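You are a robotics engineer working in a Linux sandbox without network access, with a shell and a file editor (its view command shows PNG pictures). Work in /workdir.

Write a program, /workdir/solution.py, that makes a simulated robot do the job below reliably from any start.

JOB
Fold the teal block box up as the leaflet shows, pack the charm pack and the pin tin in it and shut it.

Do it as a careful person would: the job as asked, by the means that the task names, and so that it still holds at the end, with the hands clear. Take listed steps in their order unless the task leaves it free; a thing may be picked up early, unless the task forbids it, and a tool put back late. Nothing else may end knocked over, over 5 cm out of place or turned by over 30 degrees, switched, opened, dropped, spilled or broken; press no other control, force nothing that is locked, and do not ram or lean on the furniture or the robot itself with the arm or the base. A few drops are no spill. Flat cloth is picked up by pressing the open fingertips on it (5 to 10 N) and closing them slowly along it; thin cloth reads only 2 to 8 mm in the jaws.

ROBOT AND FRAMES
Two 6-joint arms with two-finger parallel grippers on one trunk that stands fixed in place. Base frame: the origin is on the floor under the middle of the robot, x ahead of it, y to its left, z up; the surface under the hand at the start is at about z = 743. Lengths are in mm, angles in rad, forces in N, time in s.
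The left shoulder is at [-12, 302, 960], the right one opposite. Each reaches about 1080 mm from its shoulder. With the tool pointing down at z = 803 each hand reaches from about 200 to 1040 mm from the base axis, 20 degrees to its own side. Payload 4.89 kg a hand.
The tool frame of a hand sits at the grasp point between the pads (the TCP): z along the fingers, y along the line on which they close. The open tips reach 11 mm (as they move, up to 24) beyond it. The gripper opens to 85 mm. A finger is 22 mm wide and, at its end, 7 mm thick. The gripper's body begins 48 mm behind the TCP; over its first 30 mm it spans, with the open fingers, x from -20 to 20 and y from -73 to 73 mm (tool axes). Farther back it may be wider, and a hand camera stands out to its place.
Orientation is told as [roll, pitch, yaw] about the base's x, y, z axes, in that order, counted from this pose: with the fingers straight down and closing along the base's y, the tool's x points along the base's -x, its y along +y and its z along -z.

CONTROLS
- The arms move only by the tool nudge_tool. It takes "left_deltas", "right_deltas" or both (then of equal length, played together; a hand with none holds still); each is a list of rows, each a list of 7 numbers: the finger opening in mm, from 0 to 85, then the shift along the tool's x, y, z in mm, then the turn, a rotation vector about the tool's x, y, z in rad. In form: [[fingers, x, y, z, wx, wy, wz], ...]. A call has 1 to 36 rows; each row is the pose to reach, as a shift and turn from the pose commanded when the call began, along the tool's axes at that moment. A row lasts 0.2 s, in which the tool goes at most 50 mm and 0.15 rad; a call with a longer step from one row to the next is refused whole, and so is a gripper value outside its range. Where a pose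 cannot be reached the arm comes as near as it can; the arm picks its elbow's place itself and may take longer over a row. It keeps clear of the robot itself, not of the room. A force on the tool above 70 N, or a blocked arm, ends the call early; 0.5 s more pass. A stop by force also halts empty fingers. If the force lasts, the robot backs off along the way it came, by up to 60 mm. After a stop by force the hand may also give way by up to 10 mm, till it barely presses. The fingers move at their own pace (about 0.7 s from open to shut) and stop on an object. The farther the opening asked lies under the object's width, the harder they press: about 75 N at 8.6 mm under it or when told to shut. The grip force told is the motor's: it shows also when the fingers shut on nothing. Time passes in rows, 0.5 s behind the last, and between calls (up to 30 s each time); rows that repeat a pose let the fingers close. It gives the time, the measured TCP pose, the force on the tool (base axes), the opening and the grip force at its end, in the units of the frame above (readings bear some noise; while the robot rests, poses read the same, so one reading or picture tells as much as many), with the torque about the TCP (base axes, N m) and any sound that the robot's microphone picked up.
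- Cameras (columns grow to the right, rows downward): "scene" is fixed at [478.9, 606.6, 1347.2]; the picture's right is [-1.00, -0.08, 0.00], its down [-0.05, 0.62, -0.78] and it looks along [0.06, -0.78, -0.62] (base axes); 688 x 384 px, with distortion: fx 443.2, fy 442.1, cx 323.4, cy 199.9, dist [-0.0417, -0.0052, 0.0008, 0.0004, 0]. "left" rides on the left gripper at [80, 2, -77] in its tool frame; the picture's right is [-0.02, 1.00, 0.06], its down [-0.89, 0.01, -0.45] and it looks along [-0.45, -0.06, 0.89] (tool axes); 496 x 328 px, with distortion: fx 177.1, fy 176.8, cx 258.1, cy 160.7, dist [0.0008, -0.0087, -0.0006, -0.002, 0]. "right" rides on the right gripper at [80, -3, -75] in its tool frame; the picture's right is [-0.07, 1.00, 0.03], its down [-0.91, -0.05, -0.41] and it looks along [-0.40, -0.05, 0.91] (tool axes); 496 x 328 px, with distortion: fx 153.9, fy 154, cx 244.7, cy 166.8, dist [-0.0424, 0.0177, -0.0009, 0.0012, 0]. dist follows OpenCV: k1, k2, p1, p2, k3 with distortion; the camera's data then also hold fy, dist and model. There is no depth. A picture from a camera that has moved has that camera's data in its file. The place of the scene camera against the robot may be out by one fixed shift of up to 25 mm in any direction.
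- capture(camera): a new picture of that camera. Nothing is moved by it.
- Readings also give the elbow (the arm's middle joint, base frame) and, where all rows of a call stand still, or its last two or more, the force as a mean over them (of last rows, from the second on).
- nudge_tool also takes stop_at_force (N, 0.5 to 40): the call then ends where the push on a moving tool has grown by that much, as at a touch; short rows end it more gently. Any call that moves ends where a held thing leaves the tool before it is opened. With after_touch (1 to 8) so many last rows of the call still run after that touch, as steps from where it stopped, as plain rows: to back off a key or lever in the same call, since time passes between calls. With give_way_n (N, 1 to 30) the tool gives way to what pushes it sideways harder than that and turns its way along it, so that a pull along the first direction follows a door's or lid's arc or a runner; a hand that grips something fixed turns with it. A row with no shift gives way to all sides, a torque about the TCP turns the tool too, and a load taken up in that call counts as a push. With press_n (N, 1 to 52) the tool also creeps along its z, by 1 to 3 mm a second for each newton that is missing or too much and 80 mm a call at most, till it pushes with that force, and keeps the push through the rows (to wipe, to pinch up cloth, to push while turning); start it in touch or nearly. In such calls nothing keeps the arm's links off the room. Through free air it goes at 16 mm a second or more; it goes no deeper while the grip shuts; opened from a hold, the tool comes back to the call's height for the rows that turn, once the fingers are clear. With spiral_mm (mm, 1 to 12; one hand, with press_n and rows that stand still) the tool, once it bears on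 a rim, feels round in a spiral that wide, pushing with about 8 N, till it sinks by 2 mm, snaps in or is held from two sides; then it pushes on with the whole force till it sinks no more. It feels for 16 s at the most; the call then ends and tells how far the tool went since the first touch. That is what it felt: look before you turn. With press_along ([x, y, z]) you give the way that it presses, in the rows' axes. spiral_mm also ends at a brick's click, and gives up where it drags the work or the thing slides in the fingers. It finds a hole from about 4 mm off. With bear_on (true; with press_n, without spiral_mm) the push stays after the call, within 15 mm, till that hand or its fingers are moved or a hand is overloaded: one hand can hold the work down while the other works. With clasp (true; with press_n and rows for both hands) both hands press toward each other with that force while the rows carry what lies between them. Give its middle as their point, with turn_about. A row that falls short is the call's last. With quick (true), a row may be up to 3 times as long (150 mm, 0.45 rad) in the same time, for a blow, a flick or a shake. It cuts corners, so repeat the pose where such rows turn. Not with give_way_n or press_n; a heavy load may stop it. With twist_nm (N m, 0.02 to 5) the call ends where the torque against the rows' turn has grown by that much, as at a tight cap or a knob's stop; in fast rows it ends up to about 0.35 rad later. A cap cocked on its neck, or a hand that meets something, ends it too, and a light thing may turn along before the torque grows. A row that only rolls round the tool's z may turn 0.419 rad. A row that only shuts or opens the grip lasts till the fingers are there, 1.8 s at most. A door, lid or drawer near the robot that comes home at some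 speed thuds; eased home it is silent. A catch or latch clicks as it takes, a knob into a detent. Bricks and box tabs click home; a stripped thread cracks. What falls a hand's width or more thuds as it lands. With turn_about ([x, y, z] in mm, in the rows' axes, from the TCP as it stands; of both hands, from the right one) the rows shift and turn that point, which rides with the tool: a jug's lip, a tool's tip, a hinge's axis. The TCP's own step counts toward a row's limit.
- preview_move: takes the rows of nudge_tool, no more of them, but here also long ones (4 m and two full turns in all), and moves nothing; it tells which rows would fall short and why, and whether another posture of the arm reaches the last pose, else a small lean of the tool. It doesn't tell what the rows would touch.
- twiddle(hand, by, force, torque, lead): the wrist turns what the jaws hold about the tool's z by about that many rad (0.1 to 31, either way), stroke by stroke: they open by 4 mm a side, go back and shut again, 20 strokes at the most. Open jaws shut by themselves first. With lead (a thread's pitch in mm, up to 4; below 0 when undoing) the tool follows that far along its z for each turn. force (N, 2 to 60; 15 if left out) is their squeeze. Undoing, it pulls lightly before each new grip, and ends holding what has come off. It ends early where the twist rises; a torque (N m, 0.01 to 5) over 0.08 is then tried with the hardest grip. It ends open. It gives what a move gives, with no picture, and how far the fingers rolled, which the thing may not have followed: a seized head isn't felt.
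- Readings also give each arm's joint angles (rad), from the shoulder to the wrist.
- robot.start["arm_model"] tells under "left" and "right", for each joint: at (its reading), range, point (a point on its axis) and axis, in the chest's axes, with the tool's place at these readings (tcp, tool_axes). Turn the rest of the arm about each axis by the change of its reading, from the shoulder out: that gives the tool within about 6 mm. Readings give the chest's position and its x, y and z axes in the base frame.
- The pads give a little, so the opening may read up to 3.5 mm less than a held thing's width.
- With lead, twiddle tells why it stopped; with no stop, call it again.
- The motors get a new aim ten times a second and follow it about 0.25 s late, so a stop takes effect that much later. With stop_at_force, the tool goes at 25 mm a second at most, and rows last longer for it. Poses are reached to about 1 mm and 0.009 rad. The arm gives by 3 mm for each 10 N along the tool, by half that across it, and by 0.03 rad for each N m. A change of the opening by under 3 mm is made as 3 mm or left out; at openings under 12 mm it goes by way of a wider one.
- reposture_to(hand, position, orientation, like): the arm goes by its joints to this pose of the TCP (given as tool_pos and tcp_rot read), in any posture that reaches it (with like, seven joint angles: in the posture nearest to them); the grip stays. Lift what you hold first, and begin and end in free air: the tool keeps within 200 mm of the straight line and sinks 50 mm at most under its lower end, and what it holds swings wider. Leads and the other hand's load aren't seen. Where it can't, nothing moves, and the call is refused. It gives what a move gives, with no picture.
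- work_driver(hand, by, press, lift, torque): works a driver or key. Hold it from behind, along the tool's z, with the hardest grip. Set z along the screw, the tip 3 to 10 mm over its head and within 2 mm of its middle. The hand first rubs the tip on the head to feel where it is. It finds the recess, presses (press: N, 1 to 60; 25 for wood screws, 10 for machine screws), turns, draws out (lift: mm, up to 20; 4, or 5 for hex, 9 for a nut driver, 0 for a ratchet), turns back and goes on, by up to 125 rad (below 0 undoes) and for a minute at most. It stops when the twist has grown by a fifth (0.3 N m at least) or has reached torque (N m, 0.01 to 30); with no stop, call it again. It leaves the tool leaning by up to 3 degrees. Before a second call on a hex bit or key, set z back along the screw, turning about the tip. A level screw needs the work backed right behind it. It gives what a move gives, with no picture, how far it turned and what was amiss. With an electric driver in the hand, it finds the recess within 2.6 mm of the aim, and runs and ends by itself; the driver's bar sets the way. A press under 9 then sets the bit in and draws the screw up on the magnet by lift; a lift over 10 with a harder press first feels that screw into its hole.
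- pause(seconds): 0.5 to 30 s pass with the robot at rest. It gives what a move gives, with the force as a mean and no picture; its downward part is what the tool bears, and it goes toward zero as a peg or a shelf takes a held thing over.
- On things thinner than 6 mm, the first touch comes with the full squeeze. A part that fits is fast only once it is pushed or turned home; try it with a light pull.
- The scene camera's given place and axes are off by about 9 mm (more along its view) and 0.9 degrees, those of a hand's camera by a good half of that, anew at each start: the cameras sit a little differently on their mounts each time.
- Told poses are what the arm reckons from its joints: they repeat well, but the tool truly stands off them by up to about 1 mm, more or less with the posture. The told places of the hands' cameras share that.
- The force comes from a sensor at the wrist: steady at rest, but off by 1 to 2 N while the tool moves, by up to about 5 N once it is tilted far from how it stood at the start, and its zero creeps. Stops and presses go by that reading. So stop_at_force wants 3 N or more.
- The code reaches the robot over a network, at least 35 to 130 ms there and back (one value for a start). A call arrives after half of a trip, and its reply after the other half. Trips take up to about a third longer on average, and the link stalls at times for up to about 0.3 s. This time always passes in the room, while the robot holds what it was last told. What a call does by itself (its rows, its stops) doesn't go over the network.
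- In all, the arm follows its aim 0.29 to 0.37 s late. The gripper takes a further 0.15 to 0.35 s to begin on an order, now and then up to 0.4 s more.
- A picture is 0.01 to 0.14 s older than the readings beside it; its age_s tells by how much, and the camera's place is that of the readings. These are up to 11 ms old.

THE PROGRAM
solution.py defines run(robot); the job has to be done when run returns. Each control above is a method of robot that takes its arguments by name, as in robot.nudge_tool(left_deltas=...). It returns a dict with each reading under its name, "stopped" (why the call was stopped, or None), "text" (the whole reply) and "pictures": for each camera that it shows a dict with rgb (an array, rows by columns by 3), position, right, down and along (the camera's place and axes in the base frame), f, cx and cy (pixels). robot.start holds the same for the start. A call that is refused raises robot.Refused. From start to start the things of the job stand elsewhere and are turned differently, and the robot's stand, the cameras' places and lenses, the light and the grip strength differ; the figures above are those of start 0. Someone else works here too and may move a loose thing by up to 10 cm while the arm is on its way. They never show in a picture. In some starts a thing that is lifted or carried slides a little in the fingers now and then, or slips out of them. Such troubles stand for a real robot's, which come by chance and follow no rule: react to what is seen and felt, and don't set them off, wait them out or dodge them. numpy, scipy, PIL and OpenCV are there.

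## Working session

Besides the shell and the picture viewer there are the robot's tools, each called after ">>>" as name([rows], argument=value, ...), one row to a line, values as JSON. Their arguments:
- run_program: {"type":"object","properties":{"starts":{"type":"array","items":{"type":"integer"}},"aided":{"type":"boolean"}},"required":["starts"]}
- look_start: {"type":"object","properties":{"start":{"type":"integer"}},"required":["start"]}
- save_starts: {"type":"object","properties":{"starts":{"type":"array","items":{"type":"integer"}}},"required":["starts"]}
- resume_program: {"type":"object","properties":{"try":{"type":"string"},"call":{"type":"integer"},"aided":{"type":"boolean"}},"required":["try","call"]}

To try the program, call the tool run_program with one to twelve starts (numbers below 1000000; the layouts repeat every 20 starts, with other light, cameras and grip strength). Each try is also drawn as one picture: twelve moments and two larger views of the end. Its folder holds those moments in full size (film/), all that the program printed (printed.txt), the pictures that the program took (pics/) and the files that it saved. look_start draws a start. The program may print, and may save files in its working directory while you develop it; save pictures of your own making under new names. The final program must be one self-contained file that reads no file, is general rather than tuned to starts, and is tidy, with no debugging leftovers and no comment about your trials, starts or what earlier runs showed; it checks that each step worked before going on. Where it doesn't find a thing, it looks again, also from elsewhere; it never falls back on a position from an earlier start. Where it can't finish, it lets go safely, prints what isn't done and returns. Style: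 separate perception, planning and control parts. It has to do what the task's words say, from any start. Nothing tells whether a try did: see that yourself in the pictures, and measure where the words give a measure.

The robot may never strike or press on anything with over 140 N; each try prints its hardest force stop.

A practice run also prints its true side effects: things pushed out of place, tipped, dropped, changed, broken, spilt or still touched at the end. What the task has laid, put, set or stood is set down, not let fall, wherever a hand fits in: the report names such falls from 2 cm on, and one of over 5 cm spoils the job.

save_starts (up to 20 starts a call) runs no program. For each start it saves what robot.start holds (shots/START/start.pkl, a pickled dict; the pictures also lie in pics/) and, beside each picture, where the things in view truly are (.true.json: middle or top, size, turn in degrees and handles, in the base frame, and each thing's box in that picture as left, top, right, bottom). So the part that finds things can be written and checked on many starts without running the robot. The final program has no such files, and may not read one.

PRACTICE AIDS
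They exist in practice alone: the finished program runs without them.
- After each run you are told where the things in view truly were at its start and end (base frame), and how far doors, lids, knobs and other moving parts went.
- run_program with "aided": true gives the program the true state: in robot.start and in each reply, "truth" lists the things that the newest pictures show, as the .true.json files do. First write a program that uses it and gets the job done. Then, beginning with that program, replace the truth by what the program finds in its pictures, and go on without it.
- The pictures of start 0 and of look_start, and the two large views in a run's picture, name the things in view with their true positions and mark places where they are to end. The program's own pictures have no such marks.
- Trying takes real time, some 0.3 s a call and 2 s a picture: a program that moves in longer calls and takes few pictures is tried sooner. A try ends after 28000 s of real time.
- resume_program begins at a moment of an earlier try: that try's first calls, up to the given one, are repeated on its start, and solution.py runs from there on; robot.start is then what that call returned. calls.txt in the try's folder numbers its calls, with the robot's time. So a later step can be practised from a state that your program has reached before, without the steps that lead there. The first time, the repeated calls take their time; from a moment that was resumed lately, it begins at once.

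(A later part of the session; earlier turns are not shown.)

```bash
cd /workdir && wc -l src/*.py && cat src/a_geom.py src/b_model.py
```

```text
   77 src/a_geom.py
  227 src/b_model.py
  294 src/c_percept.py
  553 src/d_plan.py
  109 src/e_control.py
  267 src/f_job.py
 1527 total
"""Folds the teal block box, packs the charm pack and the pin tin into it and shuts it.

One hand pins the card to the board while the other folds. Card springs back by about half,
so panels that must stand by themselves are creased far beyond a right angle; the lid's flap is
left springy, because its friction is what keeps the lid shut.

Parts: geometry, models of the box and the arms, perception, planning, control, the job.
Lengths are in mm, forces in N, and angles in degrees except those of the arm's joints.
"""
from collections import namedtuple
from contextlib import suppress
from functools import cached_property, partial
from itertools import product

import cv2
import numpy as np
from scipy.linalg import block_diag
from scipy.spatial.distance import cdist
from scipy.spatial.transform import Rotation

HANDS = ('left', 'right')
CAMERAS = HANDS + ('scene',)
OTHER = {'left': 'right', 'right': 'left'}


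class StepFailed(Exception):
    """A step of the job could not be done."""


# ---------------------------------------------------------------------------------- geometry

UP = np.array([0.0, 0.0, 1.0])


def sin(degrees):
    return np.sin(np.radians(degrees))


def cos(degrees):
    return np.cos(np.radians(degrees))


def vec(*parts):
    return np.hstack(parts).astype(float)


def unit(v):
    return v / np.linalg.norm(v, axis=-1, keepdims=True)


def turn(degrees):
    """The rotation matrix of a rotation vector."""
    return cv2.Rodrigues(np.radians(np.asarray(degrees, float)))[0]


def turn_between(a, b):
    """The rotation vector (rad, in the axes of a) that takes the axes a to the axes b."""
    return Rotation.from_matrix(a.T @ b).as_rotvec()


class Frame(namedtuple('Frame', 'origin axes')):
    """A rigid placement; calling it maps its own coordinates to its parent's."""

    def __call__(self, points):
        return self.origin + np.asarray(points, float) @ self.axes.T

    def local(self, points):
        return (np.asarray(points, float) - self.origin) @ self.axes

    def then(self, child):
        return Frame(self(child.origin), self.axes @ child.axes)


SQUARE = np.array([(1.0, 1.0), (1.0, -1.0), (-1.0, -1.0), (-1.0, 1.0)])
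CIRCLE = np.array([(cos(angle), sin(angle)) for angle in range(0, 360, 15)])


# ---------------------------------------------------------------------------------- the box
# Box frame: the origin is under the middle of the bottom, u runs across, v toward the lid, z up.

CARD = 3.0
SIDE_U, SIDE_EDGE = 81.5, 135.2
EAR_V = 83.1
FRONT_V, TOP_V, INNER_V, INNER_EDGE = -86.5, -139.5, -146.3, -197.9
BACK_V, LID_V, FLAP_V, FLAP_EDGE = 86.5, 139.6, 302.7, 346.5
WING_U, WING_EDGE = 77.0, 122.0
WALL = LID_V - BACK_V
LID = FLAP_V - LID_V
RIM = WALL + CARD

BOARD_HALF = vec(163, 378)
BOARD_REACH = 480.0

Panel = namedtuple('Panel', 'parent hinge outward outline')


def make_panels():
    """The panels of the flat blank, each after the one it is hinged to."""
    def mirrored(*half):
        return list(half) + [(-u, v) for u, v in reversed(half)]

    panels = {
        'bottom': (None, (0, 0), (0, 1), mirrored((SIDE_U, FRONT_V), (SIDE_U, BACK_V))),
        'front': ('bottom', (0, FRONT_V), (0, -1), mirrored((82.5, TOP_V), (82.5, FRONT_V))),
        'top': ('front', (0, TOP_V), (0, -1), mirrored((80, INNER_V), (80, TOP_V))),
        'inner': ('top', (0, INNER_V), (0, -1),
                  mirrored((27, INNER_EDGE), (29, INNER_EDGE - CARD), (61, INNER_EDGE - CARD),
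                           (63, INNER_EDGE), (76.7, INNER_EDGE), (79, INNER_V))),
        'back': ('bottom', (0, BACK_V), (0, 1), mirrored((82.5, BACK_V), (82.5, LID_V))),
        'lid': ('back', (0, LID_V), (0, 1), mirrored((WING_U, LID_V), (WING_U, FLAP_V))),
        'flap': ('lid', (0, FLAP_V), (0, 1), mirrored((72, FLAP_V), (60.4, FLAP_EDGE)))}
    ear = np.array([(85, EAR_V), (133.4, EAR_V), (133.4, 123), (123.6, 143), (85, 143)])
    wing = np.array([(WING_U, 145), (87, 149.5), (100, 160), (112, 175.5), (WING_EDGE, 196),
                     (WING_EDGE, 278.4), (WING_U, 295.7)])
    side = np.array([(SIDE_U, -EAR_V), (SIDE_EDGE, -EAR_V), (SIDE_EDGE, EAR_V), (SIDE_U, EAR_V)])
    for su in (-1, 1):
        panels['side', su] = ('bottom', (su * SIDE_U, 0), (su, 0), side * (su, 1))
        panels['wing', su] = ('lid', (su * WING_U, 0), (su, 0), wing * (su, 1))
        for sv in (-1, 1):
            panels['ear', su, sv] = (('side', su), (0, sv * EAR_V), (0, sv), ear * (su, sv))
    return {name: Panel(parent, vec(hinge, CARD / 2), vec(outward, 0), np.array(outline, float))
            for name, (parent, hinge, outward, outline) in panels.items()}


def outline_samples(outline, pitch=7.0):
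    """Points along an outline, clear of its corners, and the outward direction at each."""
    points, normals = [], []
    for a, b in zip(outline, np.roll(outline, -1, axis=0)):
        count = int(np.linalg.norm(b - a) / pitch)
        normal = unit(vec((b - a)[1], (a - b)[0]))
        normal *= np.sign(normal @ (a - outline.mean(0)))
        points += [a + (b - a) * (k + 0.5) / count for k in range(count)]
        normals += [normal] * count
    return np.array(points), np.array(normals)


def surface_samples(outline, pitch=9.0):
    """Points that cover the area of an outline."""
    low, high = outline.min(0), outline.max(0)
    grid = product(*(np.linspace(a, b, int((b - a) / pitch) + 2) for a, b in zip(low, high)))
    return np.array([p for p in grid if cv2.pointPolygonTest(np.float32(outline), p, True) > -1])


def at_height(points, z):
    return np.c_[points, np.full(len(points), z)]


PANELS = make_panels()
EDGES = {name: outline_samples(panel.outline) for name, panel in PANELS.items()}
SURFACES = {name: surface_samples(panel.outline) for name, panel in PANELS.items()}

TRAY = {'front': 90, 'top': 87, 'inner': 93, ('side', -1): 89, ('side', 1): 89}
LID_DOWN = {'back': 0, 'lid': 0}


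class Box(dict):
    """The state of the box: its place (x, y, z, yaw) and the angle of each panel's crease."""

    @classmethod
    def flat(cls, x, y, z, yaw):
        return cls({name: 0.0 for name in PANELS}, x=x, y=y, z=z, yaw=yaw)

    def changed(self, values):
        return Box({**self, **values})

    def frame(self):
        return Frame(vec(self['x'], self['y'], self['z']), turn(UP * self['yaw']))

    def holds(self, point):
        return bool(np.abs(self.frame().local(point)[:2]).max() < SIDE_U)

    def placements(self):
        """For each panel, the frame that takes it from the flat blank to the room."""
        frames = {None: self.frame()}
        for name, panel in PANELS.items():
            axes = turn(vec(panel.outward[1], -panel.outward[0], 0) * self[name])
            frames[name] = frames[panel.parent].then(Frame(panel.hinge - axes @ panel.hinge, axes))
        return frames

    def raised_points(self):
        """Points in the room on those parts of the card that stand up from the board."""
        frames = self.placements()
        points = np.vstack([frames[name](at_height(SURFACES[name], CARD / 2)) for name in PANELS])
        return points[points[:, 2] > self['z'] + 12]


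# ---------------------------------------------------------------------------------- the items

Kind = namedtuple('Kind', 'name size height')
PACK, TIN = Kind('charm pack', 57.0, 21.0), Kind('pin tin', 52.0, 24.0)


class Item(namedtuple('Item', 'kind foot yaw')):
    """A thing to be packed, with the middle of its underside in the room."""

    def balls(self):
        radius = self.kind.height / 2
        rim = CIRCLE if self.kind is TIN else CIRCLE / np.abs(CIRCLE).max(1, keepdims=True)
        centres = at_height(rim * (self.kind.size / 2 + 2 - radius), radius)
        return at_height(Frame(self.foot, turn(UP * self.yaw))(centres), radius)


# ---------------------------------------------------------------------------------- the arms

TOOL_AT_ZERO = np.diag([-1.0, 1.0, -1.0])
TIP_HALF_WIDTH, TIP_THICKNESS, FINGER_THICKNESS = 11.0, 6.0, 12.5
OPEN = 85.0

Pose = namedtuple('Pose', 'origin axes width')


def tip_length(width):
    """How far the fingertips reach beyond the TCP at this opening."""
    return np.sqrt(57.5 ** 2 - (width / 2 - 5.7) ** 2) - 33


def tip_of(pose):
    return pose.origin + pose.axes[:, 2] * tip_length(pose.width)


def hand_balls(pose, with_camera=True):
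    """Balls (x, y, z, radius) that cover a hand."""
    tip, half = tip_length(pose.width), pose.width / 2
    side = [(0, half + 4, tip - 11, 12), (0, half + 6, tip - 27, 13), (0, 0.75 * half + 16, tip - 45, 18),
            (0, 0.4 * half + 32, tip - 62, 19), (0, 0.2 * half + 44, -58, 20), (0, 14, -52, 22),
            (-42, 12, -101, 26)]
    middle = [(0, 0, -90, 40), (0, 0, -125, 40)]
    if with_camera:
        side.append((84, 10, -98, 29))
        middle.append((50, 0, -115, 22))
    balls = np.array(side + [(x, -y, z, r) for x, y, z, r in side] + middle, float)
    return np.c_[Frame(*pose[:2])(balls[:, :3]), balls[:, 3]]


class Arm:
    """The kinematics of one arm, elbow up. The left arm is worked out as a mirrored right one."""

    REAL_JOINTS = [0, 1, 3, 4, 5, 6]

    def __init__(self, start, hand):
        model = start['arm_model'][hand]
        base, shoulder, elbow, wrist, knee, flange = np.array(model['point'])[self.REAL_JOINTS]
        across, along = unit(shoulder - base), unit(vec(model['axis'][-1]))
        centre = flange + along * ((knee - flange) @ along)
        self.limits = np.array(model['range'])[self.REAL_JOINTS]
        self.mirror = vec(1, -np.sign(base[1]), 1)
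        self.base = base + start['chest position']
        self.shoulder_offset, self.forearm_offset, self.wrist_offset = (
            (point - base) @ across for point in (shoulder, wrist, centre))
        self.upper = np.linalg.norm(np.cross(elbow - shoulder, across))
        self.fore = np.linalg.norm(wrist - elbow)
        self.link = np.linalg.norm(centre - knee)
        self.tool = np.linalg.norm(model['tcp'] - centre)

    def solve(self, origin, along):
        """Joint angles 1 to 5, the arm's skeleton, and the tool's x with joint 6 at zero."""
        along = along * self.mirror
        centre = (origin - self.base) * self.mirror - self.tool * along
        q1 = np.arctan2(centre[1], centre[0]) - np.arcsin(min(1, self.wrist_offset / np.hypot(*centre[:2])))
        ahead, across = vec(np.cos(q1), np.sin(q1), 0), vec(-np.sin(q1), np.cos(q1), 0)
        q5 = np.arccos(along @ across)
        pitch = np.arctan2(-along[2], along @ ahead)
        link = np.sin(pitch) * ahead + np.cos(pitch) * UP
        knee = centre - self.link * link
        span = (knee @ ahead) ** 2 + knee[2] ** 2
        q3 = np.arccos(np.clip((span - self.upper ** 2 - self.fore ** 2) / (2 * self.upper * self.fore), -1, 1))
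        q2 = (np.arctan2(knee @ ahead, knee[2])
              - np.arctan2(self.fore * np.sin(q3), self.upper + self.fore * np.cos(q3)))
        elbow = self.upper * (np.sin(q2) * ahead + np.cos(q2) * UP)
        wrist = knee - (self.wrist_offset - self.forearm_offset) * across
        bones = [(self.shoulder_offset * across, elbow + self.shoulder_offset * across, 62),
                 (elbow + (self.shoulder_offset + 20) * across, elbow + self.forearm_offset * across, 62),
                 (elbow + self.forearm_offset * across, wrist, 46),
                 (wrist - 22 * across, knee, 46),
                 (knee - 22 * link, centre, 46),
                 (centre - 28 * along, centre + 85 * along, 44)]
        bones = [(self.base + a * self.mirror, self.base + b * self.mirror, r) for a, b, r in bones]
        return vec(q1, q2, q3, q2 + q3 + np.pi / 2 - pitch, q5), bones, -link * self.mirror

    def roll(self, pose):
        """How far the last joint is turned from the middle of its range, about the tool's z."""
        zero = self.solve(pose.origin, pose.axes[:, 2])[2]
        return np.arctan2(-zero @ pose.axes[:, 1], zero @ pose.axes[:, 0])

    def rolled(self, origin, along, roll):
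        """The tool's axes when it points along a direction with the last joint turned by roll."""
        x = turn(along * np.degrees(roll)) @ self.solve(origin, along)[2]
        return np.c_[x, np.cross(along, x), along]

    def reaches(self, pose, margin=1.0):
        """Whether a pose lies well within the joints' ranges, with the elbow still bent."""
        joints = vec(self.solve(pose.origin, pose.axes[:, 2])[0], self.roll(pose))
        return bool(np.all(joints > self.limits[:, 0] + margin * vec(0.1, 0.1, 0.32, 0.1, 0.1, 0.15))
                    and np.all(joints < self.limits[:, 1] - margin * 0.15))

    def balls(self, pose, with_camera=True):
        """Balls (x, y, z, radius) that cover the arm and its hand."""
        parts = [hand_balls(pose, with_camera)]
        for a, b, radius in self.solve(pose.origin, pose.axes[:, 2])[1]:
            centres = np.linspace(a, b, int(np.linalg.norm(b - a) / (0.8 * radius)) + 2)
            parts.append(np.c_[centres, np.full(len(centres), radius)])
        return np.vstack(parts)
```

```bash
cd /workdir && cat src/d_plan.py
```

```text
# ---------------------------------------------------------------------------------- planning
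# A stroke is the geometry of one operation, as poses in the frame of the box.

HOVER, CARRY = 100.0, 78.0


def aim(yaw, lean_u=0.0, lean_v=0.0):
    """Tool axes pointing down, with the tool's x at yaw and the wrist leaning toward +u and +v."""
    x = vec(cos(yaw), sin(yaw), 0)
    return turn((-lean_v, 0, 0)) @ turn((0, lean_u, 0)) @ np.c_[x, np.cross(x, UP), -UP]


def at_tip(tip, axes, width=0.0):
    return Pose(vec(tip) - axes[:, 2] * tip_length(width), axes, width)


def placed(frame, pose):
    return Pose(frame(pose.origin), frame.axes @ pose.axes, pose.width)


def shifted(pose, by):
    return pose._replace(origin=pose.origin + by)


def tip_extent(axes, direction):
    """How far the end of the shut fingers reaches from its middle in a direction."""
    return TIP_HALF_WIDTH * abs(axes[:, 0] @ direction) + TIP_THICKNESS * abs(axes[:, 1] @ direction)


class Stroke:
    """What the planner needs to know of a stroke."""

    cost = 0.0
    pins = ()      # where the other hand may pin the card, best first
    shapes = ()    # crease angles that the box goes through

    def poses(self):
        """Poses that stand for the whole stroke; the first is the one it begins from."""
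        raise NotImplementedError


BOTTOM_PINS = [(0, 25), (0, -25), (0, 45), (0, -45)] + list(product((-30, 30), (-35, 35)))
LID_PINS = [(0, 200), (0, 175), (0, 230), (0, 265)]


class Crease(Stroke):
    """Shut fingers lift a flat panel's edge by friction, then get under it and fold it over."""

    def __init__(self, panel, length, angle, along, flip, lean):
        self.panel, self.length, self.angle = panel, length, angle
        self.outward = PANELS[panel].outward
        sideways = np.abs(np.cross(UP, self.outward))
        self.hinge = PANELS[panel].hinge * (1, 1, 0) + sideways * along
        self.axes = aim(90 * sideways[1] + flip, *(lean * sideways[:2]))
        self.floor = tip_extent(self.axes, UP)
        self.pins = LID_PINS if PANELS[panel].parent == 'lid' else BOTTOM_PINS
        self.shapes = [{panel: 0.6 * angle}, {panel: min(angle, 172)}]

    def at(self, out, up):
        """The fingers' back is so far out from the crease, and their end so far above the board."""
        return at_tip(self.hinge + self.outward * (out + TIP_THICKNESS) + UP * (self.floor + up), self.axes)

    def on_face(self, angle, radius):
        return self.at(radius * cos(angle) + CARD / 2 * sin(angle),
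                       radius * sin(angle) + CARD / 2 * (1 - cos(angle)))

    def lift(self, radius, height):
        return [self.at(radius * cos(angle), radius * sin(angle) + height - 0.7) for angle in (0, 28, 46)]

    def get_under(self):
        return [self.at(self.length + 11, 35), self.at(self.length + 10, 3), self.at(self.length + 10, 3)]

    def fold(self):
        """The edge rides on the fingers' back till the panel's face meets their end."""
        path = [self.at(self.length * cos(angle) + 4, max(3, self.length * sin(angle) - 13)) for angle in (20, 38, 56)]
        return path + [self.on_face(angle, self.length - 9) for angle in np.arange(self.angle, 70, -10)[::-1]]

    def ease(self):
        path = [self.on_face(angle, self.length - 13) for angle in np.arange(self.angle, 60, -12)]
        return path + [self.at(self.length - 10, 35)]

    def poses(self):
        return [self.at(self.length + 5, HOVER), self.at(self.length + 10, 0),
                self.on_face(self.angle, self.length - 9)]


class EarPinch(Stroke):
    """One open finger sweeps an ear round; the fingers then pinch it against its side wall."""

    WIDTH, GAP, RADIUS, HEIGHT, LENGTH = 50.0, 12.0, 38.0, 30.0, 60.0
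    pins = BOTTOM_PINS

    def __init__(self, panel, box, flip, first_lean, last_lean):
        _, self.su, self.sv = panel
        self.flip, self.leans = flip, (first_lean, last_lean)
        self.side_angle, self.first_angle = box['side', self.su], min(box[panel], 0)
        self.hinge = vec(self.su * SIDE_U, self.sv * EAR_V, CARD / 2)
        self.inward = vec(-self.su * sin(self.side_angle), 0, cos(self.side_angle))
        self.upward = vec(self.su * cos(self.side_angle), 0, sin(self.side_angle))
        self.shapes = [{panel: 125}]

    def at(self, inward, outward, height, lean, width=WIDTH):
        return at_tip(self.hinge + self.inward * inward + vec(0, self.sv * outward, 0) + self.upward * height,
                      aim(90 * self.sv + self.flip, self.su * lean), width)

    def beside(self, height):
        inward = self.LENGTH * sin(self.first_angle) - 25 * cos(self.side_angle + self.leans[0]) - 10
        return self.at(inward - FINGER_THICKNESS - self.WIDTH / 2, self.RADIUS + 5, height, self.leans[0])

    def behind(self, angle):
        """The inner finger stands behind the ear at this angle."""
        inward = self.RADIUS * sin(angle) - CARD / 2 * cos(angle) - np.interp(angle, (80, 100), (FINGER_THICKNESS, 0))
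        outward = self.RADIUS * cos(angle) + CARD / 2 * sin(angle) + TIP_HALF_WIDTH
        return self.at(inward - self.WIDTH / 2, outward, self.HEIGHT, np.interp(angle, (15, 115), self.leans))

    def astride(self, height=HEIGHT):
        return self.at((self.GAP - CARD) / 2, -29, height, self.leans[1])

    def sweep(self):
        return ([self.beside(65), self.beside(self.HEIGHT)]
                + [self.behind(angle) for angle in (15, 45, 70, 90, 115, 140)] + [self.astride()])

    def leave(self):
        """The ear drags its side outward as it springs back; the outer finger then stands the side up again."""
        upright = self.at(WALL * sin(98 - self.side_angle) + self.WIDTH / 2, -29, 42, self.leans[1])
        return [self.astride(65), self.astride(65), self.astride(42), upright, self.astride(42), self.astride(65),
                shifted(self.astride(65), UP * (HOVER - 65))]

    def poses(self):
        return ([shifted(self.beside(65), UP * (HOVER - 65)), self.beside(self.HEIGHT), self.behind(90),
                 self.astride()] + self.leave()[3::3])


class LidSwing(Stroke):
    """The fingers pinch the lid's flap and swing lid and back wall up about the back crease."""

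    WIDTH, DEPTH, MOST_LEAN, ANGLE = 56.0, 18.0, 25.0, 98.0
    pins = BOTTOM_PINS
    shapes = [{'back': 90, 'lid': 12}]

    def __init__(self, across, flip, tilt, first_lean):
        self.across, self.flip, self.tilt, self.first_lean = across, flip, tilt, first_lean

    def at(self, angle, width=0.0, off=0.0):
        lean = max(self.first_lean - angle, -self.MOST_LEAN)
        radius = FLAP_V - BACK_V - 0.7
        crease = vec(self.across, BACK_V + radius * cos(angle), CARD / 2 + radius * sin(angle))
        return at_tip(crease + (self.DEPTH + off) * vec(0, sin(lean), cos(lean)), aim(self.flip, self.tilt, lean), width)

    def swing(self):
        return [self.at(angle) for angle in np.linspace(0, self.ANGLE, 13)]

    def hover(self):
        return shifted(self.at(0, self.WIDTH, 40), UP * 50)

    def poses(self):
        return [self.hover(), self.at(0, self.WIDTH, 40)] + self.swing()[::4]


class Pusher(Stroke):
    """Shut fingers that push along v with their smooth, narrow side."""

    def __init__(self, across, tilt):
        self.across, self.tilt = across, tilt
        self.cost = abs(across) / 25 + (tilt / 20) ** 2

    def edge_at(self, point, lean):
        """The leading edge of the fingers' end is at a point (v, z), and the wrist leans toward +v."""
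        axes = aim(90 * np.sign(self.LEAN), self.tilt, lean)
        corner = TIP_THICKNESS * abs(sin(self.tilt)) * vec(0, sin(lean), cos(lean))
        return at_tip(vec(self.across, point) + axes[:, 0] * TIP_HALF_WIDTH + corner, axes)


class RollOver(Pusher):
    """The front wall goes up, and its top and the inner wall roll over the front ears."""

    LEAN = -25.0
    pins = BOTTOM_PINS
    shapes = [{'front': 75, 'top': 50, 'inner': 50}]

    def __init__(self, across, flip, tilt):
        super().__init__(across, tilt)
        self.opener = Crease('inner', INNER_V - INNER_EDGE + CARD * (abs(across) > 20), 0, across, flip, tilt)

    def get_under(self):
        return [self.edge_at((INNER_EDGE - 12, z), -12) for z in (35, 6, 6)]

    def raising(self):
        path = [self.edge_at((INNER_EDGE + 3, 7), -14), self.edge_at((INNER_EDGE + 11, 14), self.LEAN)]
        return path + [self.edge_at(vec(FRONT_V, CARD / 2) + radius * heading(180 - angle), self.LEAN)
                       for angle, radius in ((15, 96), (27, 93), (42, 91), (60, 91), (80, 91), (100, 91))]

    def rolling(self):
        path = [self.edge_at(vec(FRONT_V, WALL + CARD / 2) + 42 * heading(angle), lean)
                for angle, lean in ((55, -20), (30, -12), (8, 0))]
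        return path + [self.edge_at(point, 0) for point in ((-46, 48), (-44, 37), (-38, 25), (-40, 16), (-48, 15), (-60, 16))]

    def over_top(self, z):
        return self.edge_at((FRONT_V + 4 + TIP_HALF_WIDTH, z), 0)

    def leave(self):
        return [self.edge_at((-50, 17), 0), self.edge_at((-50, RIM + 18), 0), self.over_top(RIM + 18)]

    def poses(self):
        return self.opener.poses()[:2] + self.get_under()[:2] + self.raising()[1::3] + self.rolling()[2::3]


def heading(angle):
    return vec(cos(angle), sin(angle))


def lid_point(back, lid, distance):
    """The point (v, z) of the lid's middle plane at this distance from its crease."""
    return vec(BACK_V, CARD / 2) + WALL * heading(back) + distance * heading(back + lid)


class LidPush(Pusher):
    """From behind: brings the lid over, backs up the box while the flap is tucked in, presses the lid home."""

    LEAN, REACH, AJAR = 25.0, 135.0, 69.0
    ARC = ((8, 0), (15, 0), (25, 2), (35, 5), (45, 10), (60, 18), (75, 27), (88, 40), (90, 50))

    def on_lid(self, back, lid):
        """The lid's front corner rides on the fingers' side, till its face meets their end."""
        if back + lid < 90 - self.LEAN:
            below = min(LID - self.REACH, 2.5 * back)
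            return self.edge_at(lid_point(back, lid, LID + CARD / 2) - below * heading(90 - self.LEAN), self.LEAN)
        return self.edge_at(lid_point(back, lid, self.REACH) + CARD / 2 * heading(back + lid - 90), self.LEAN)

    def behind_flap(self, z):
        return self.edge_at((FLAP_V + 22 + min(z, 45) * 0.5, z), self.LEAN)

    def behind_wall(self, off, z=45.0):
        return self.edge_at((BACK_V + CARD / 2 + off, z), 10)

    def on_top(self, z):
        return self.edge_at((-33, z), 20)

    def poses(self):
        return [self.behind_flap(HOVER + 40), self.behind_flap(6), self.on_lid(60, 18), self.on_lid(90, 50),
                self.on_lid(90, self.AJAR), self.behind_wall(35), self.on_top(110), self.on_top(RIM)]


class FlapTuck(Pusher):
    """From the front: keeps the box from sliding, then bends the flap in behind the front wall."""

    LEAN, RADIUS = -30.0, 32.0
    ROLL = ((70, 80), (71, 95), (72, 108), (75, 108))

    def before_wall(self, off, z=46.0):
        return self.edge_at((FRONT_V - CARD / 2 - off, z), self.LEAN)

    def on_flap(self, lid, flap):
        angle = 90 + lid + flap
        return self.edge_at(lid_point(90, lid, LID) + self.RADIUS * heading(angle) + CARD / 2 * heading(angle - 90),
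                            self.LEAN)

    def poses(self):
        return [self.before_wall(12, HOVER), self.before_wall(2), self.before_wall(2), self.before_wall(42, 110),
                self.on_flap(69, 64), self.on_flap(75, 108), self.on_flap(75, 108), self.before_wall(42, 70)]


def costing(stroke, cost):
    stroke.cost = cost
    return stroke


def crease_strokes(panel, length, angle, places):
    return [costing(Crease(panel, length, angle, along, flip, lean), 0.2 * rank + abs(lean) / 4)
            for (rank, along), flip, lean in product(enumerate(places), (0, 180), (0, -12, 12))]


def roll_strokes():
    return [costing(RollOver(along, flip, lean), abs(along) / 12 + abs(lean) / 4)
            for along, flip, lean in product((0, -12, 12, -45, 45), (0, 180), (0, -8, 8, -15, 15))]


def ear_strokes(panel, box):
    wall = 90 - box['side', panel[1]]
    return [costing(EarPinch(panel, box, flip, *leans), rank)
            for flip, (rank, leans) in product((0, 180), enumerate([(wall, wall), (-12, wall), (-12, 0)]))]


def swing_strokes():
    return [costing(LidSwing(across, flip, tilt, lean), abs(across) / 25 + abs(tilt) / 20 + (40 - lean) / 10)
            for across, flip, tilt, lean in product((0, -35, 35), (0, 180), (0, -15, 15, -28, 28), (40, 28))]


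def gap(balls, others):
    """The least distance between two sets of balls."""
    if not len(others):
        return np.inf
    return (cdist(balls[:, :3], others[:, :3]) - balls[:, 3:] - others[:, 3]).min()


def card_balls(*boxes):
    return at_height(np.vstack([box.raised_points() for box in boxes]), CARD / 2)


Plan = namedtuple('Plan', 'cost hand stroke pin')
Fetch = namedtuple('Fetch', 'cost hand grasp place')


class Planner:
    """Chooses hands and poses that can be reached, and ways between them that are clear."""

    ARM_GAP, CARD_GAP = 12.0, 6.0

    def __init__(self, arms, board):
        self.arms, self.board = arms, board
        self.items = {}

    def clutter(self, without=None):
        return np.vstack([np.empty((0, 4))] + [item.balls() for item in self.items.values() if item.kind != without])

    def room_gap(self, balls):
        """The distance to the bench, to the leaflet that leans back beyond the board, and to the wall at its right."""
        across, along, z = self.board.local(balls[:, :3]).T
        leaflet = (BOARD_HALF[0] + 35 - across) * cos(25) + z * sin(25)
        return (np.array([z + 8, leaflet, BOARD_HALF[1] + 245 + along]) - balls[:, 3]).min()

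    def fits(self, hand, pose):
        return self.arms[hand].reaches(pose) and self.room_gap(self.arms[hand].balls(pose)) > 0

    def follows(self, hand, path, margin=1.0):
        """Whether an arm gets from pose to pose without running into a joint's stop."""
        arm = self.arms[hand]
        return (all(arm.reaches(pose, margin) for pose in path)
                and np.abs(np.diff([arm.roll(pose) for pose in path])).max() < np.pi)

    def effort(self, hand, pose, start):
        """A cost for a stretched elbow and for the way from start."""
        arm = self.arms[hand]
        elbow = arm.solve(pose.origin, pose.axes[:, 2])[0][2]
        return (4 * max(0, 0.9 - elbow) + 0.15 * abs(arm.roll(pose) - arm.roll(start))
                + np.linalg.norm(pose.origin - start.origin) / 800)

    def nearer(self, hand, pose):
        """The pose, drawn toward the middle of the arm's range as far as is needed."""
        offset = (pose.origin - self.arms[hand].base) * (1, 1, 0)
        way = 550 * unit(offset) - offset
        options = (shifted(pose, way * share) for share in np.linspace(0, 1, 21))
        return next((option for option in options if self.fits(hand, option)), None)

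    def above(self, hand, origin, roll=0.0):
        """A pose at or near a point, with shut fingers that point down."""
        return self.nearer(hand, Pose(origin, self.arms[hand].rolled(origin, -UP, roll), 0.0))

    def park(self, hand):
        return self.above(hand, self.board((-130, 310 * np.sign(self.arms[hand].base[1]), 260)))

    def lookouts(self, point, roll):
        """Poses to either side of a point, from which the hands' cameras see it."""
        return {hand: self.above(hand, point + self.board.axes @ (-20, 165 * np.sign(arm.base[1]), 180), roll)
                for hand, arm in self.arms.items()}

    def pin_poses(self, hand, frame, spots, start):
        """Ways for a hand to pin the card, as (cost, pose in the frame, balls)."""
        options = []
        for (rank, spot), toward, lean, twist in product(enumerate(spots), range(0, 360, 45), (18, 28, 38),
                                                         (0, -60, 60)):
            axes = aim(toward + twist, lean * cos(toward), lean * sin(toward))
            pin = at_tip(vec(spot, CARD + tip_extent(axes, UP)), axes)
            pose = placed(frame, pin)
            if self.arms[hand].reaches(pose):
                options.append((0.1 * rank + (lean / 25) ** 2 + self.effort(hand, pose, start), pin, pose))
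        return sorted(options, key=lambda option: option[0])

    def choose(self, box, strokes, poses, pinning):
        """The best hand and stroke, and a pin for the other hand (None where its present one will do)."""
        frame = box.frame()
        card = card_balls(box, *(box.changed(shape) for shape in strokes[0].shapes))
        options = []
        for stroke, hand in product(strokes, HANDS):
            path = [placed(frame, pose) for pose in stroke.poses()]
            if self.follows(hand, path):
                options.append((stroke.cost + max(self.effort(hand, pose, poses[hand]) for pose in path),
                                hand, stroke, path))
        best, pins = Plan(np.inf, None, None, None), {}
        for cost, hand, stroke, path in sorted(options, key=lambda option: option[0]):
            if cost >= best.cost:
                break
            other = OTHER[hand]
            swept = np.vstack([self.arms[hand].balls(pose) for pose in path])
            cost += max(0, -self.room_gap(swept), -gap(swept, self.clutter())) / 4
            if other == pinning and cost < best.cost:
                balls = self.arms[other].balls(poses[other])
                near = cdist([frame.local(tip_of(poses[other]))[:2]], stroke.pins).min() < 15
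                if near and gap(balls, swept) > self.ARM_GAP and gap(balls, card) > self.CARD_GAP / 2:
                    best = Plan(cost, hand, stroke, None)
                    continue
            if other not in pins:
                pins[other] = self.pin_poses(other, frame, stroke.pins, poses[other])
            for pin_cost, pin, pose in pins[other]:
                if cost + pin_cost >= best.cost:
                    break
                above = shifted(pose, UP * HOVER)
                if (gap(np.vstack([hand_balls(pose), hand_balls(above)]), card) > self.CARD_GAP
                        and gap(self.arms[other].balls(pose), swept) > self.ARM_GAP + 8
                        and gap(self.arms[other].balls(above), self.arms[hand].balls(path[0])) > self.ARM_GAP + 8
                        and self.fits(other, pose) and self.fits(other, above)):
                    best = Plan(cost + pin_cost, hand, stroke, pin)
        if best.hand is None:
            raise StepFailed('no hand can reach it')
        return best

    def choose_pushers(self, box):
        """The hand that works from behind the box, its LidPush, and the other hand's FlapTuck."""
        frame, options = box.frame(), []

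        def possible(hand, kind, across):
            for tilt in (0, -15, 15, -28, 28, -40, 40):
                pusher = kind(across, tilt)
                path = [placed(frame, pose) for pose in pusher.poses()]
                if self.follows(hand, path, margin=1.5):
                    yield pusher.cost + max(self.effort(hand, pose, pose) for pose in path), pusher, path

        for hand, across in product(HANDS, (0, -20, 20, -40, 40)):
            options += [(back[0] + front[0], hand, back, front) for back, front in
                        product(possible(hand, LidPush, across), possible(OTHER[hand], FlapTuck, across))]
        for _, hand, (_, back, back_path), (_, front, front_path) in sorted(options, key=lambda option: option[0]):
            pairs = [(self.arms[hand].balls(a), self.arms[OTHER[hand]].balls(b)) for a, b in zip(back_path, front_path)]
            if all(min(gap(a, b) - self.ARM_GAP / 2, self.room_gap(a), self.room_gap(b)) > 0 for a, b in pairs):
                return hand, back, front
        raise StepFailed('the hands cannot reach both ends of the box')

    def holding(self, foot, yaw, lean, width):
        """The pose that holds an item by its sides, with the wrist leaning away from the camera."""
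        axes = turn(UP * yaw) @ aim(0, -lean)
        return at_tip(foot + UP * (5 + tip_extent(axes, UP)) + 6 * axes[:, 2] * (1, 1, 0), axes, width)

    def free_spots(self, box, kind):
        """Places (u, v) in the box that leave room for the other item, or that it has left."""
        spots = np.array([distance * heading(angle) for distance in (39, 33, 27) for angle in range(0, 360, 90)])
        for item in self.items.values():
            if item.kind != kind and box.holds(item.foot):
                room = np.minimum(np.abs(spots - box.frame().local(item.foot)[:2]).max(1), 64)
                return spots[room > room.max() - 1]
        return spots[:4]

    def place_for(self, box, kind, hand, lean, start):
        """The best pose to set an item down in the box, and its cost."""
        frame, arm = box.frame(), self.arms[hand]
        obstacles = np.vstack([card_balls(box), self.clutter(kind)])
        options = [(np.inf, None)]
        for spot, yaw in product(self.free_spots(box, kind), range(0, 360, 90 if kind is PACK else 30)):
            pose = self.holding(frame(vec(spot, CARD)), box['yaw'] + yaw, lean, kind.size)
            over = shifted(pose, UP * CARRY)
            if arm.reaches(pose) and self.fits(hand, over):
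                room = gap(hand_balls(pose._replace(width=kind.size + 12)), obstacles)
                if room > -4:
                    options.append((self.effort(hand, over, start) + max(0, 8 - room) / 2, pose))
        return min(options, key=lambda option: option[0])

    def choose_fetch(self, box, item, poses):
        """The best hand and poses to take an item and set it down in the box."""
        obstacles = np.vstack([card_balls(box), self.clutter(item.kind)])
        yaws = item.yaw + np.arange(0, 360, 90 if item.kind is PACK else 10)
        best = Fetch(np.inf, None, None, None)
        for lean, hand in product((0, 12, 22, 32, 42), HANDS):
            grasps = [(np.inf, None)]
            for yaw in yaws:
                pose = self.holding(item.foot, yaw, lean, item.kind.size)
                if self.fits(hand, pose) and self.arms[hand].reaches(shifted(pose, UP * CARRY)):
                    room = gap(hand_balls(pose._replace(width=OPEN)), obstacles)
                    grasps.append((lean / 10 + self.effort(hand, pose, poses[hand]) + max(0, 5 - room) / 2, pose))
            cost, grasp = min(grasps, key=lambda option: option[0])
            if cost < best.cost:
                place_cost, place = self.place_for(box, item.kind, hand, lean, grasp)
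                best = min(best, Fetch(cost + place_cost, hand, grasp, place), key=lambda fetch: fetch.cost)
        if best.hand is None:
            raise StepFailed('no hand can reach it')
        return best

    def glide(self, hand, start, goal, count=None):
        """Poses from start to goal, one to a row, that keep the last joint within its range."""
        arm = self.arms[hand]
        rolls = arm.roll(start), arm.roll(goal)
        bearings = [arm.solve(pose.origin, pose.axes[:, 2])[0][0] for pose in (start, goal)]
        swing = np.hypot(abs(rolls[1] - rolls[0]) + abs(bearings[1] - bearings[0]),
                         np.linalg.norm(goal.axes[:, 2] - start.axes[:, 2]))
        count = count or int(max(np.linalg.norm(goal.origin - start.origin) / 40, swing / 0.13)) + 1
        path = []
        for share in np.arange(1, count) / count:
            origin = start.origin + share * (goal.origin - start.origin)
            along = unit(start.axes[:, 2] + share * (goal.axes[:, 2] - start.axes[:, 2]))
            path.append(Pose(origin, arm.rolled(origin, along, rolls[0] + share * (rolls[1] - rolls[0])), goal.width))
        return path + [goal]

    def is_clear(self, starts, tracks, card):
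        """Whether tracks of equal length, played together from the starts, keep clear of everything."""
        balls = {hand: self.arms[hand].balls(starts[hand]) for hand in HANDS}
        ends = {**balls, **{hand: self.arms[hand].balls(track[-1]) for hand, track in tracks.items()}}

        def gaps(balls):
            return vec(gap(*balls.values()), [gap(balls[hand], card) for hand in tracks],
                       [self.room_gap(balls[hand]) for hand in tracks])

        wanted = vec(self.ARM_GAP, [2 * self.CARD_GAP] * len(tracks), [0] * len(tracks))
        wanted = np.minimum(wanted, np.minimum(gaps(balls), gaps(ends)) - 2)
        for row in list(zip(*tracks.values()))[:-1]:
            for hand, pose in zip(tracks, row):
                if not self.arms[hand].reaches(pose, margin=0.5):
                    return False
                balls[hand] = self.arms[hand].balls(pose)
            if np.any(gaps(balls) < wanted):
                return False
        return True

    def route(self, hand, starts, goal, card):
        """A clear track for one hand while the other stands still, or None."""
        arm, start = self.arms[hand], starts[hand]
        if gap(arm.balls(goal), self.arms[OTHER[hand]].balls(starts[OTHER[hand]])) < 0:
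            return None
        middle = (start.origin + goal.origin) / 2
        away = unit((middle - starts[OTHER[hand]].origin) * (1, 1, 0) + 1e-6)
        home = unit((self.park(hand).origin - middle) * (1, 1, 0) + 1e-6)
        detours = [[]]
        for distance, height, direction in product((0, 90, 180), (40, 130, 220), (away, home)):
            by = distance * direction + height * UP
            detours += [[shifted(self.glide(hand, start, goal, 2)[0], by)], [shifted(start, by), shifted(goal, by)]]
        for detour in detours:
            stops = [start] + detour + [goal]
            if all(arm.reaches(pose) for pose in detour):
                track = [pose for a, b in zip(stops, stops[1:]) for pose in self.glide(hand, a, b)]
                if self.is_clear(starts, {hand: track}, card):
                    return track
        return None

    def routes(self, starts, goals, box):
        """Moves, each a track for one hand or both, that bring the hands to their goals."""
        card = card_balls(box)
        count = max(len(self.glide(hand, starts[hand], goal)) for hand, goal in goals.items())
        together = {hand: self.glide(hand, starts[hand], goal, count) for hand, goal in goals.items()}
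        if self.is_clear(starts, together, card):
            return [together]
        orders = [list(goals.items())]
        if len(goals) > 1:
            orders.append(orders[0][::-1])
            orders += [[(order[1][0], self.park(order[1][0]))] + order for order in orders]
        for order in orders:
            moves, poses = [], dict(starts)
            for hand, goal in order:
                track = self.route(hand, poses, goal, card)
                if track is None:
                    break
                moves.append({hand: track})
                poses[hand] = goal
            else:
                return moves
        raise StepFailed('there is no clear way for the arms')
```

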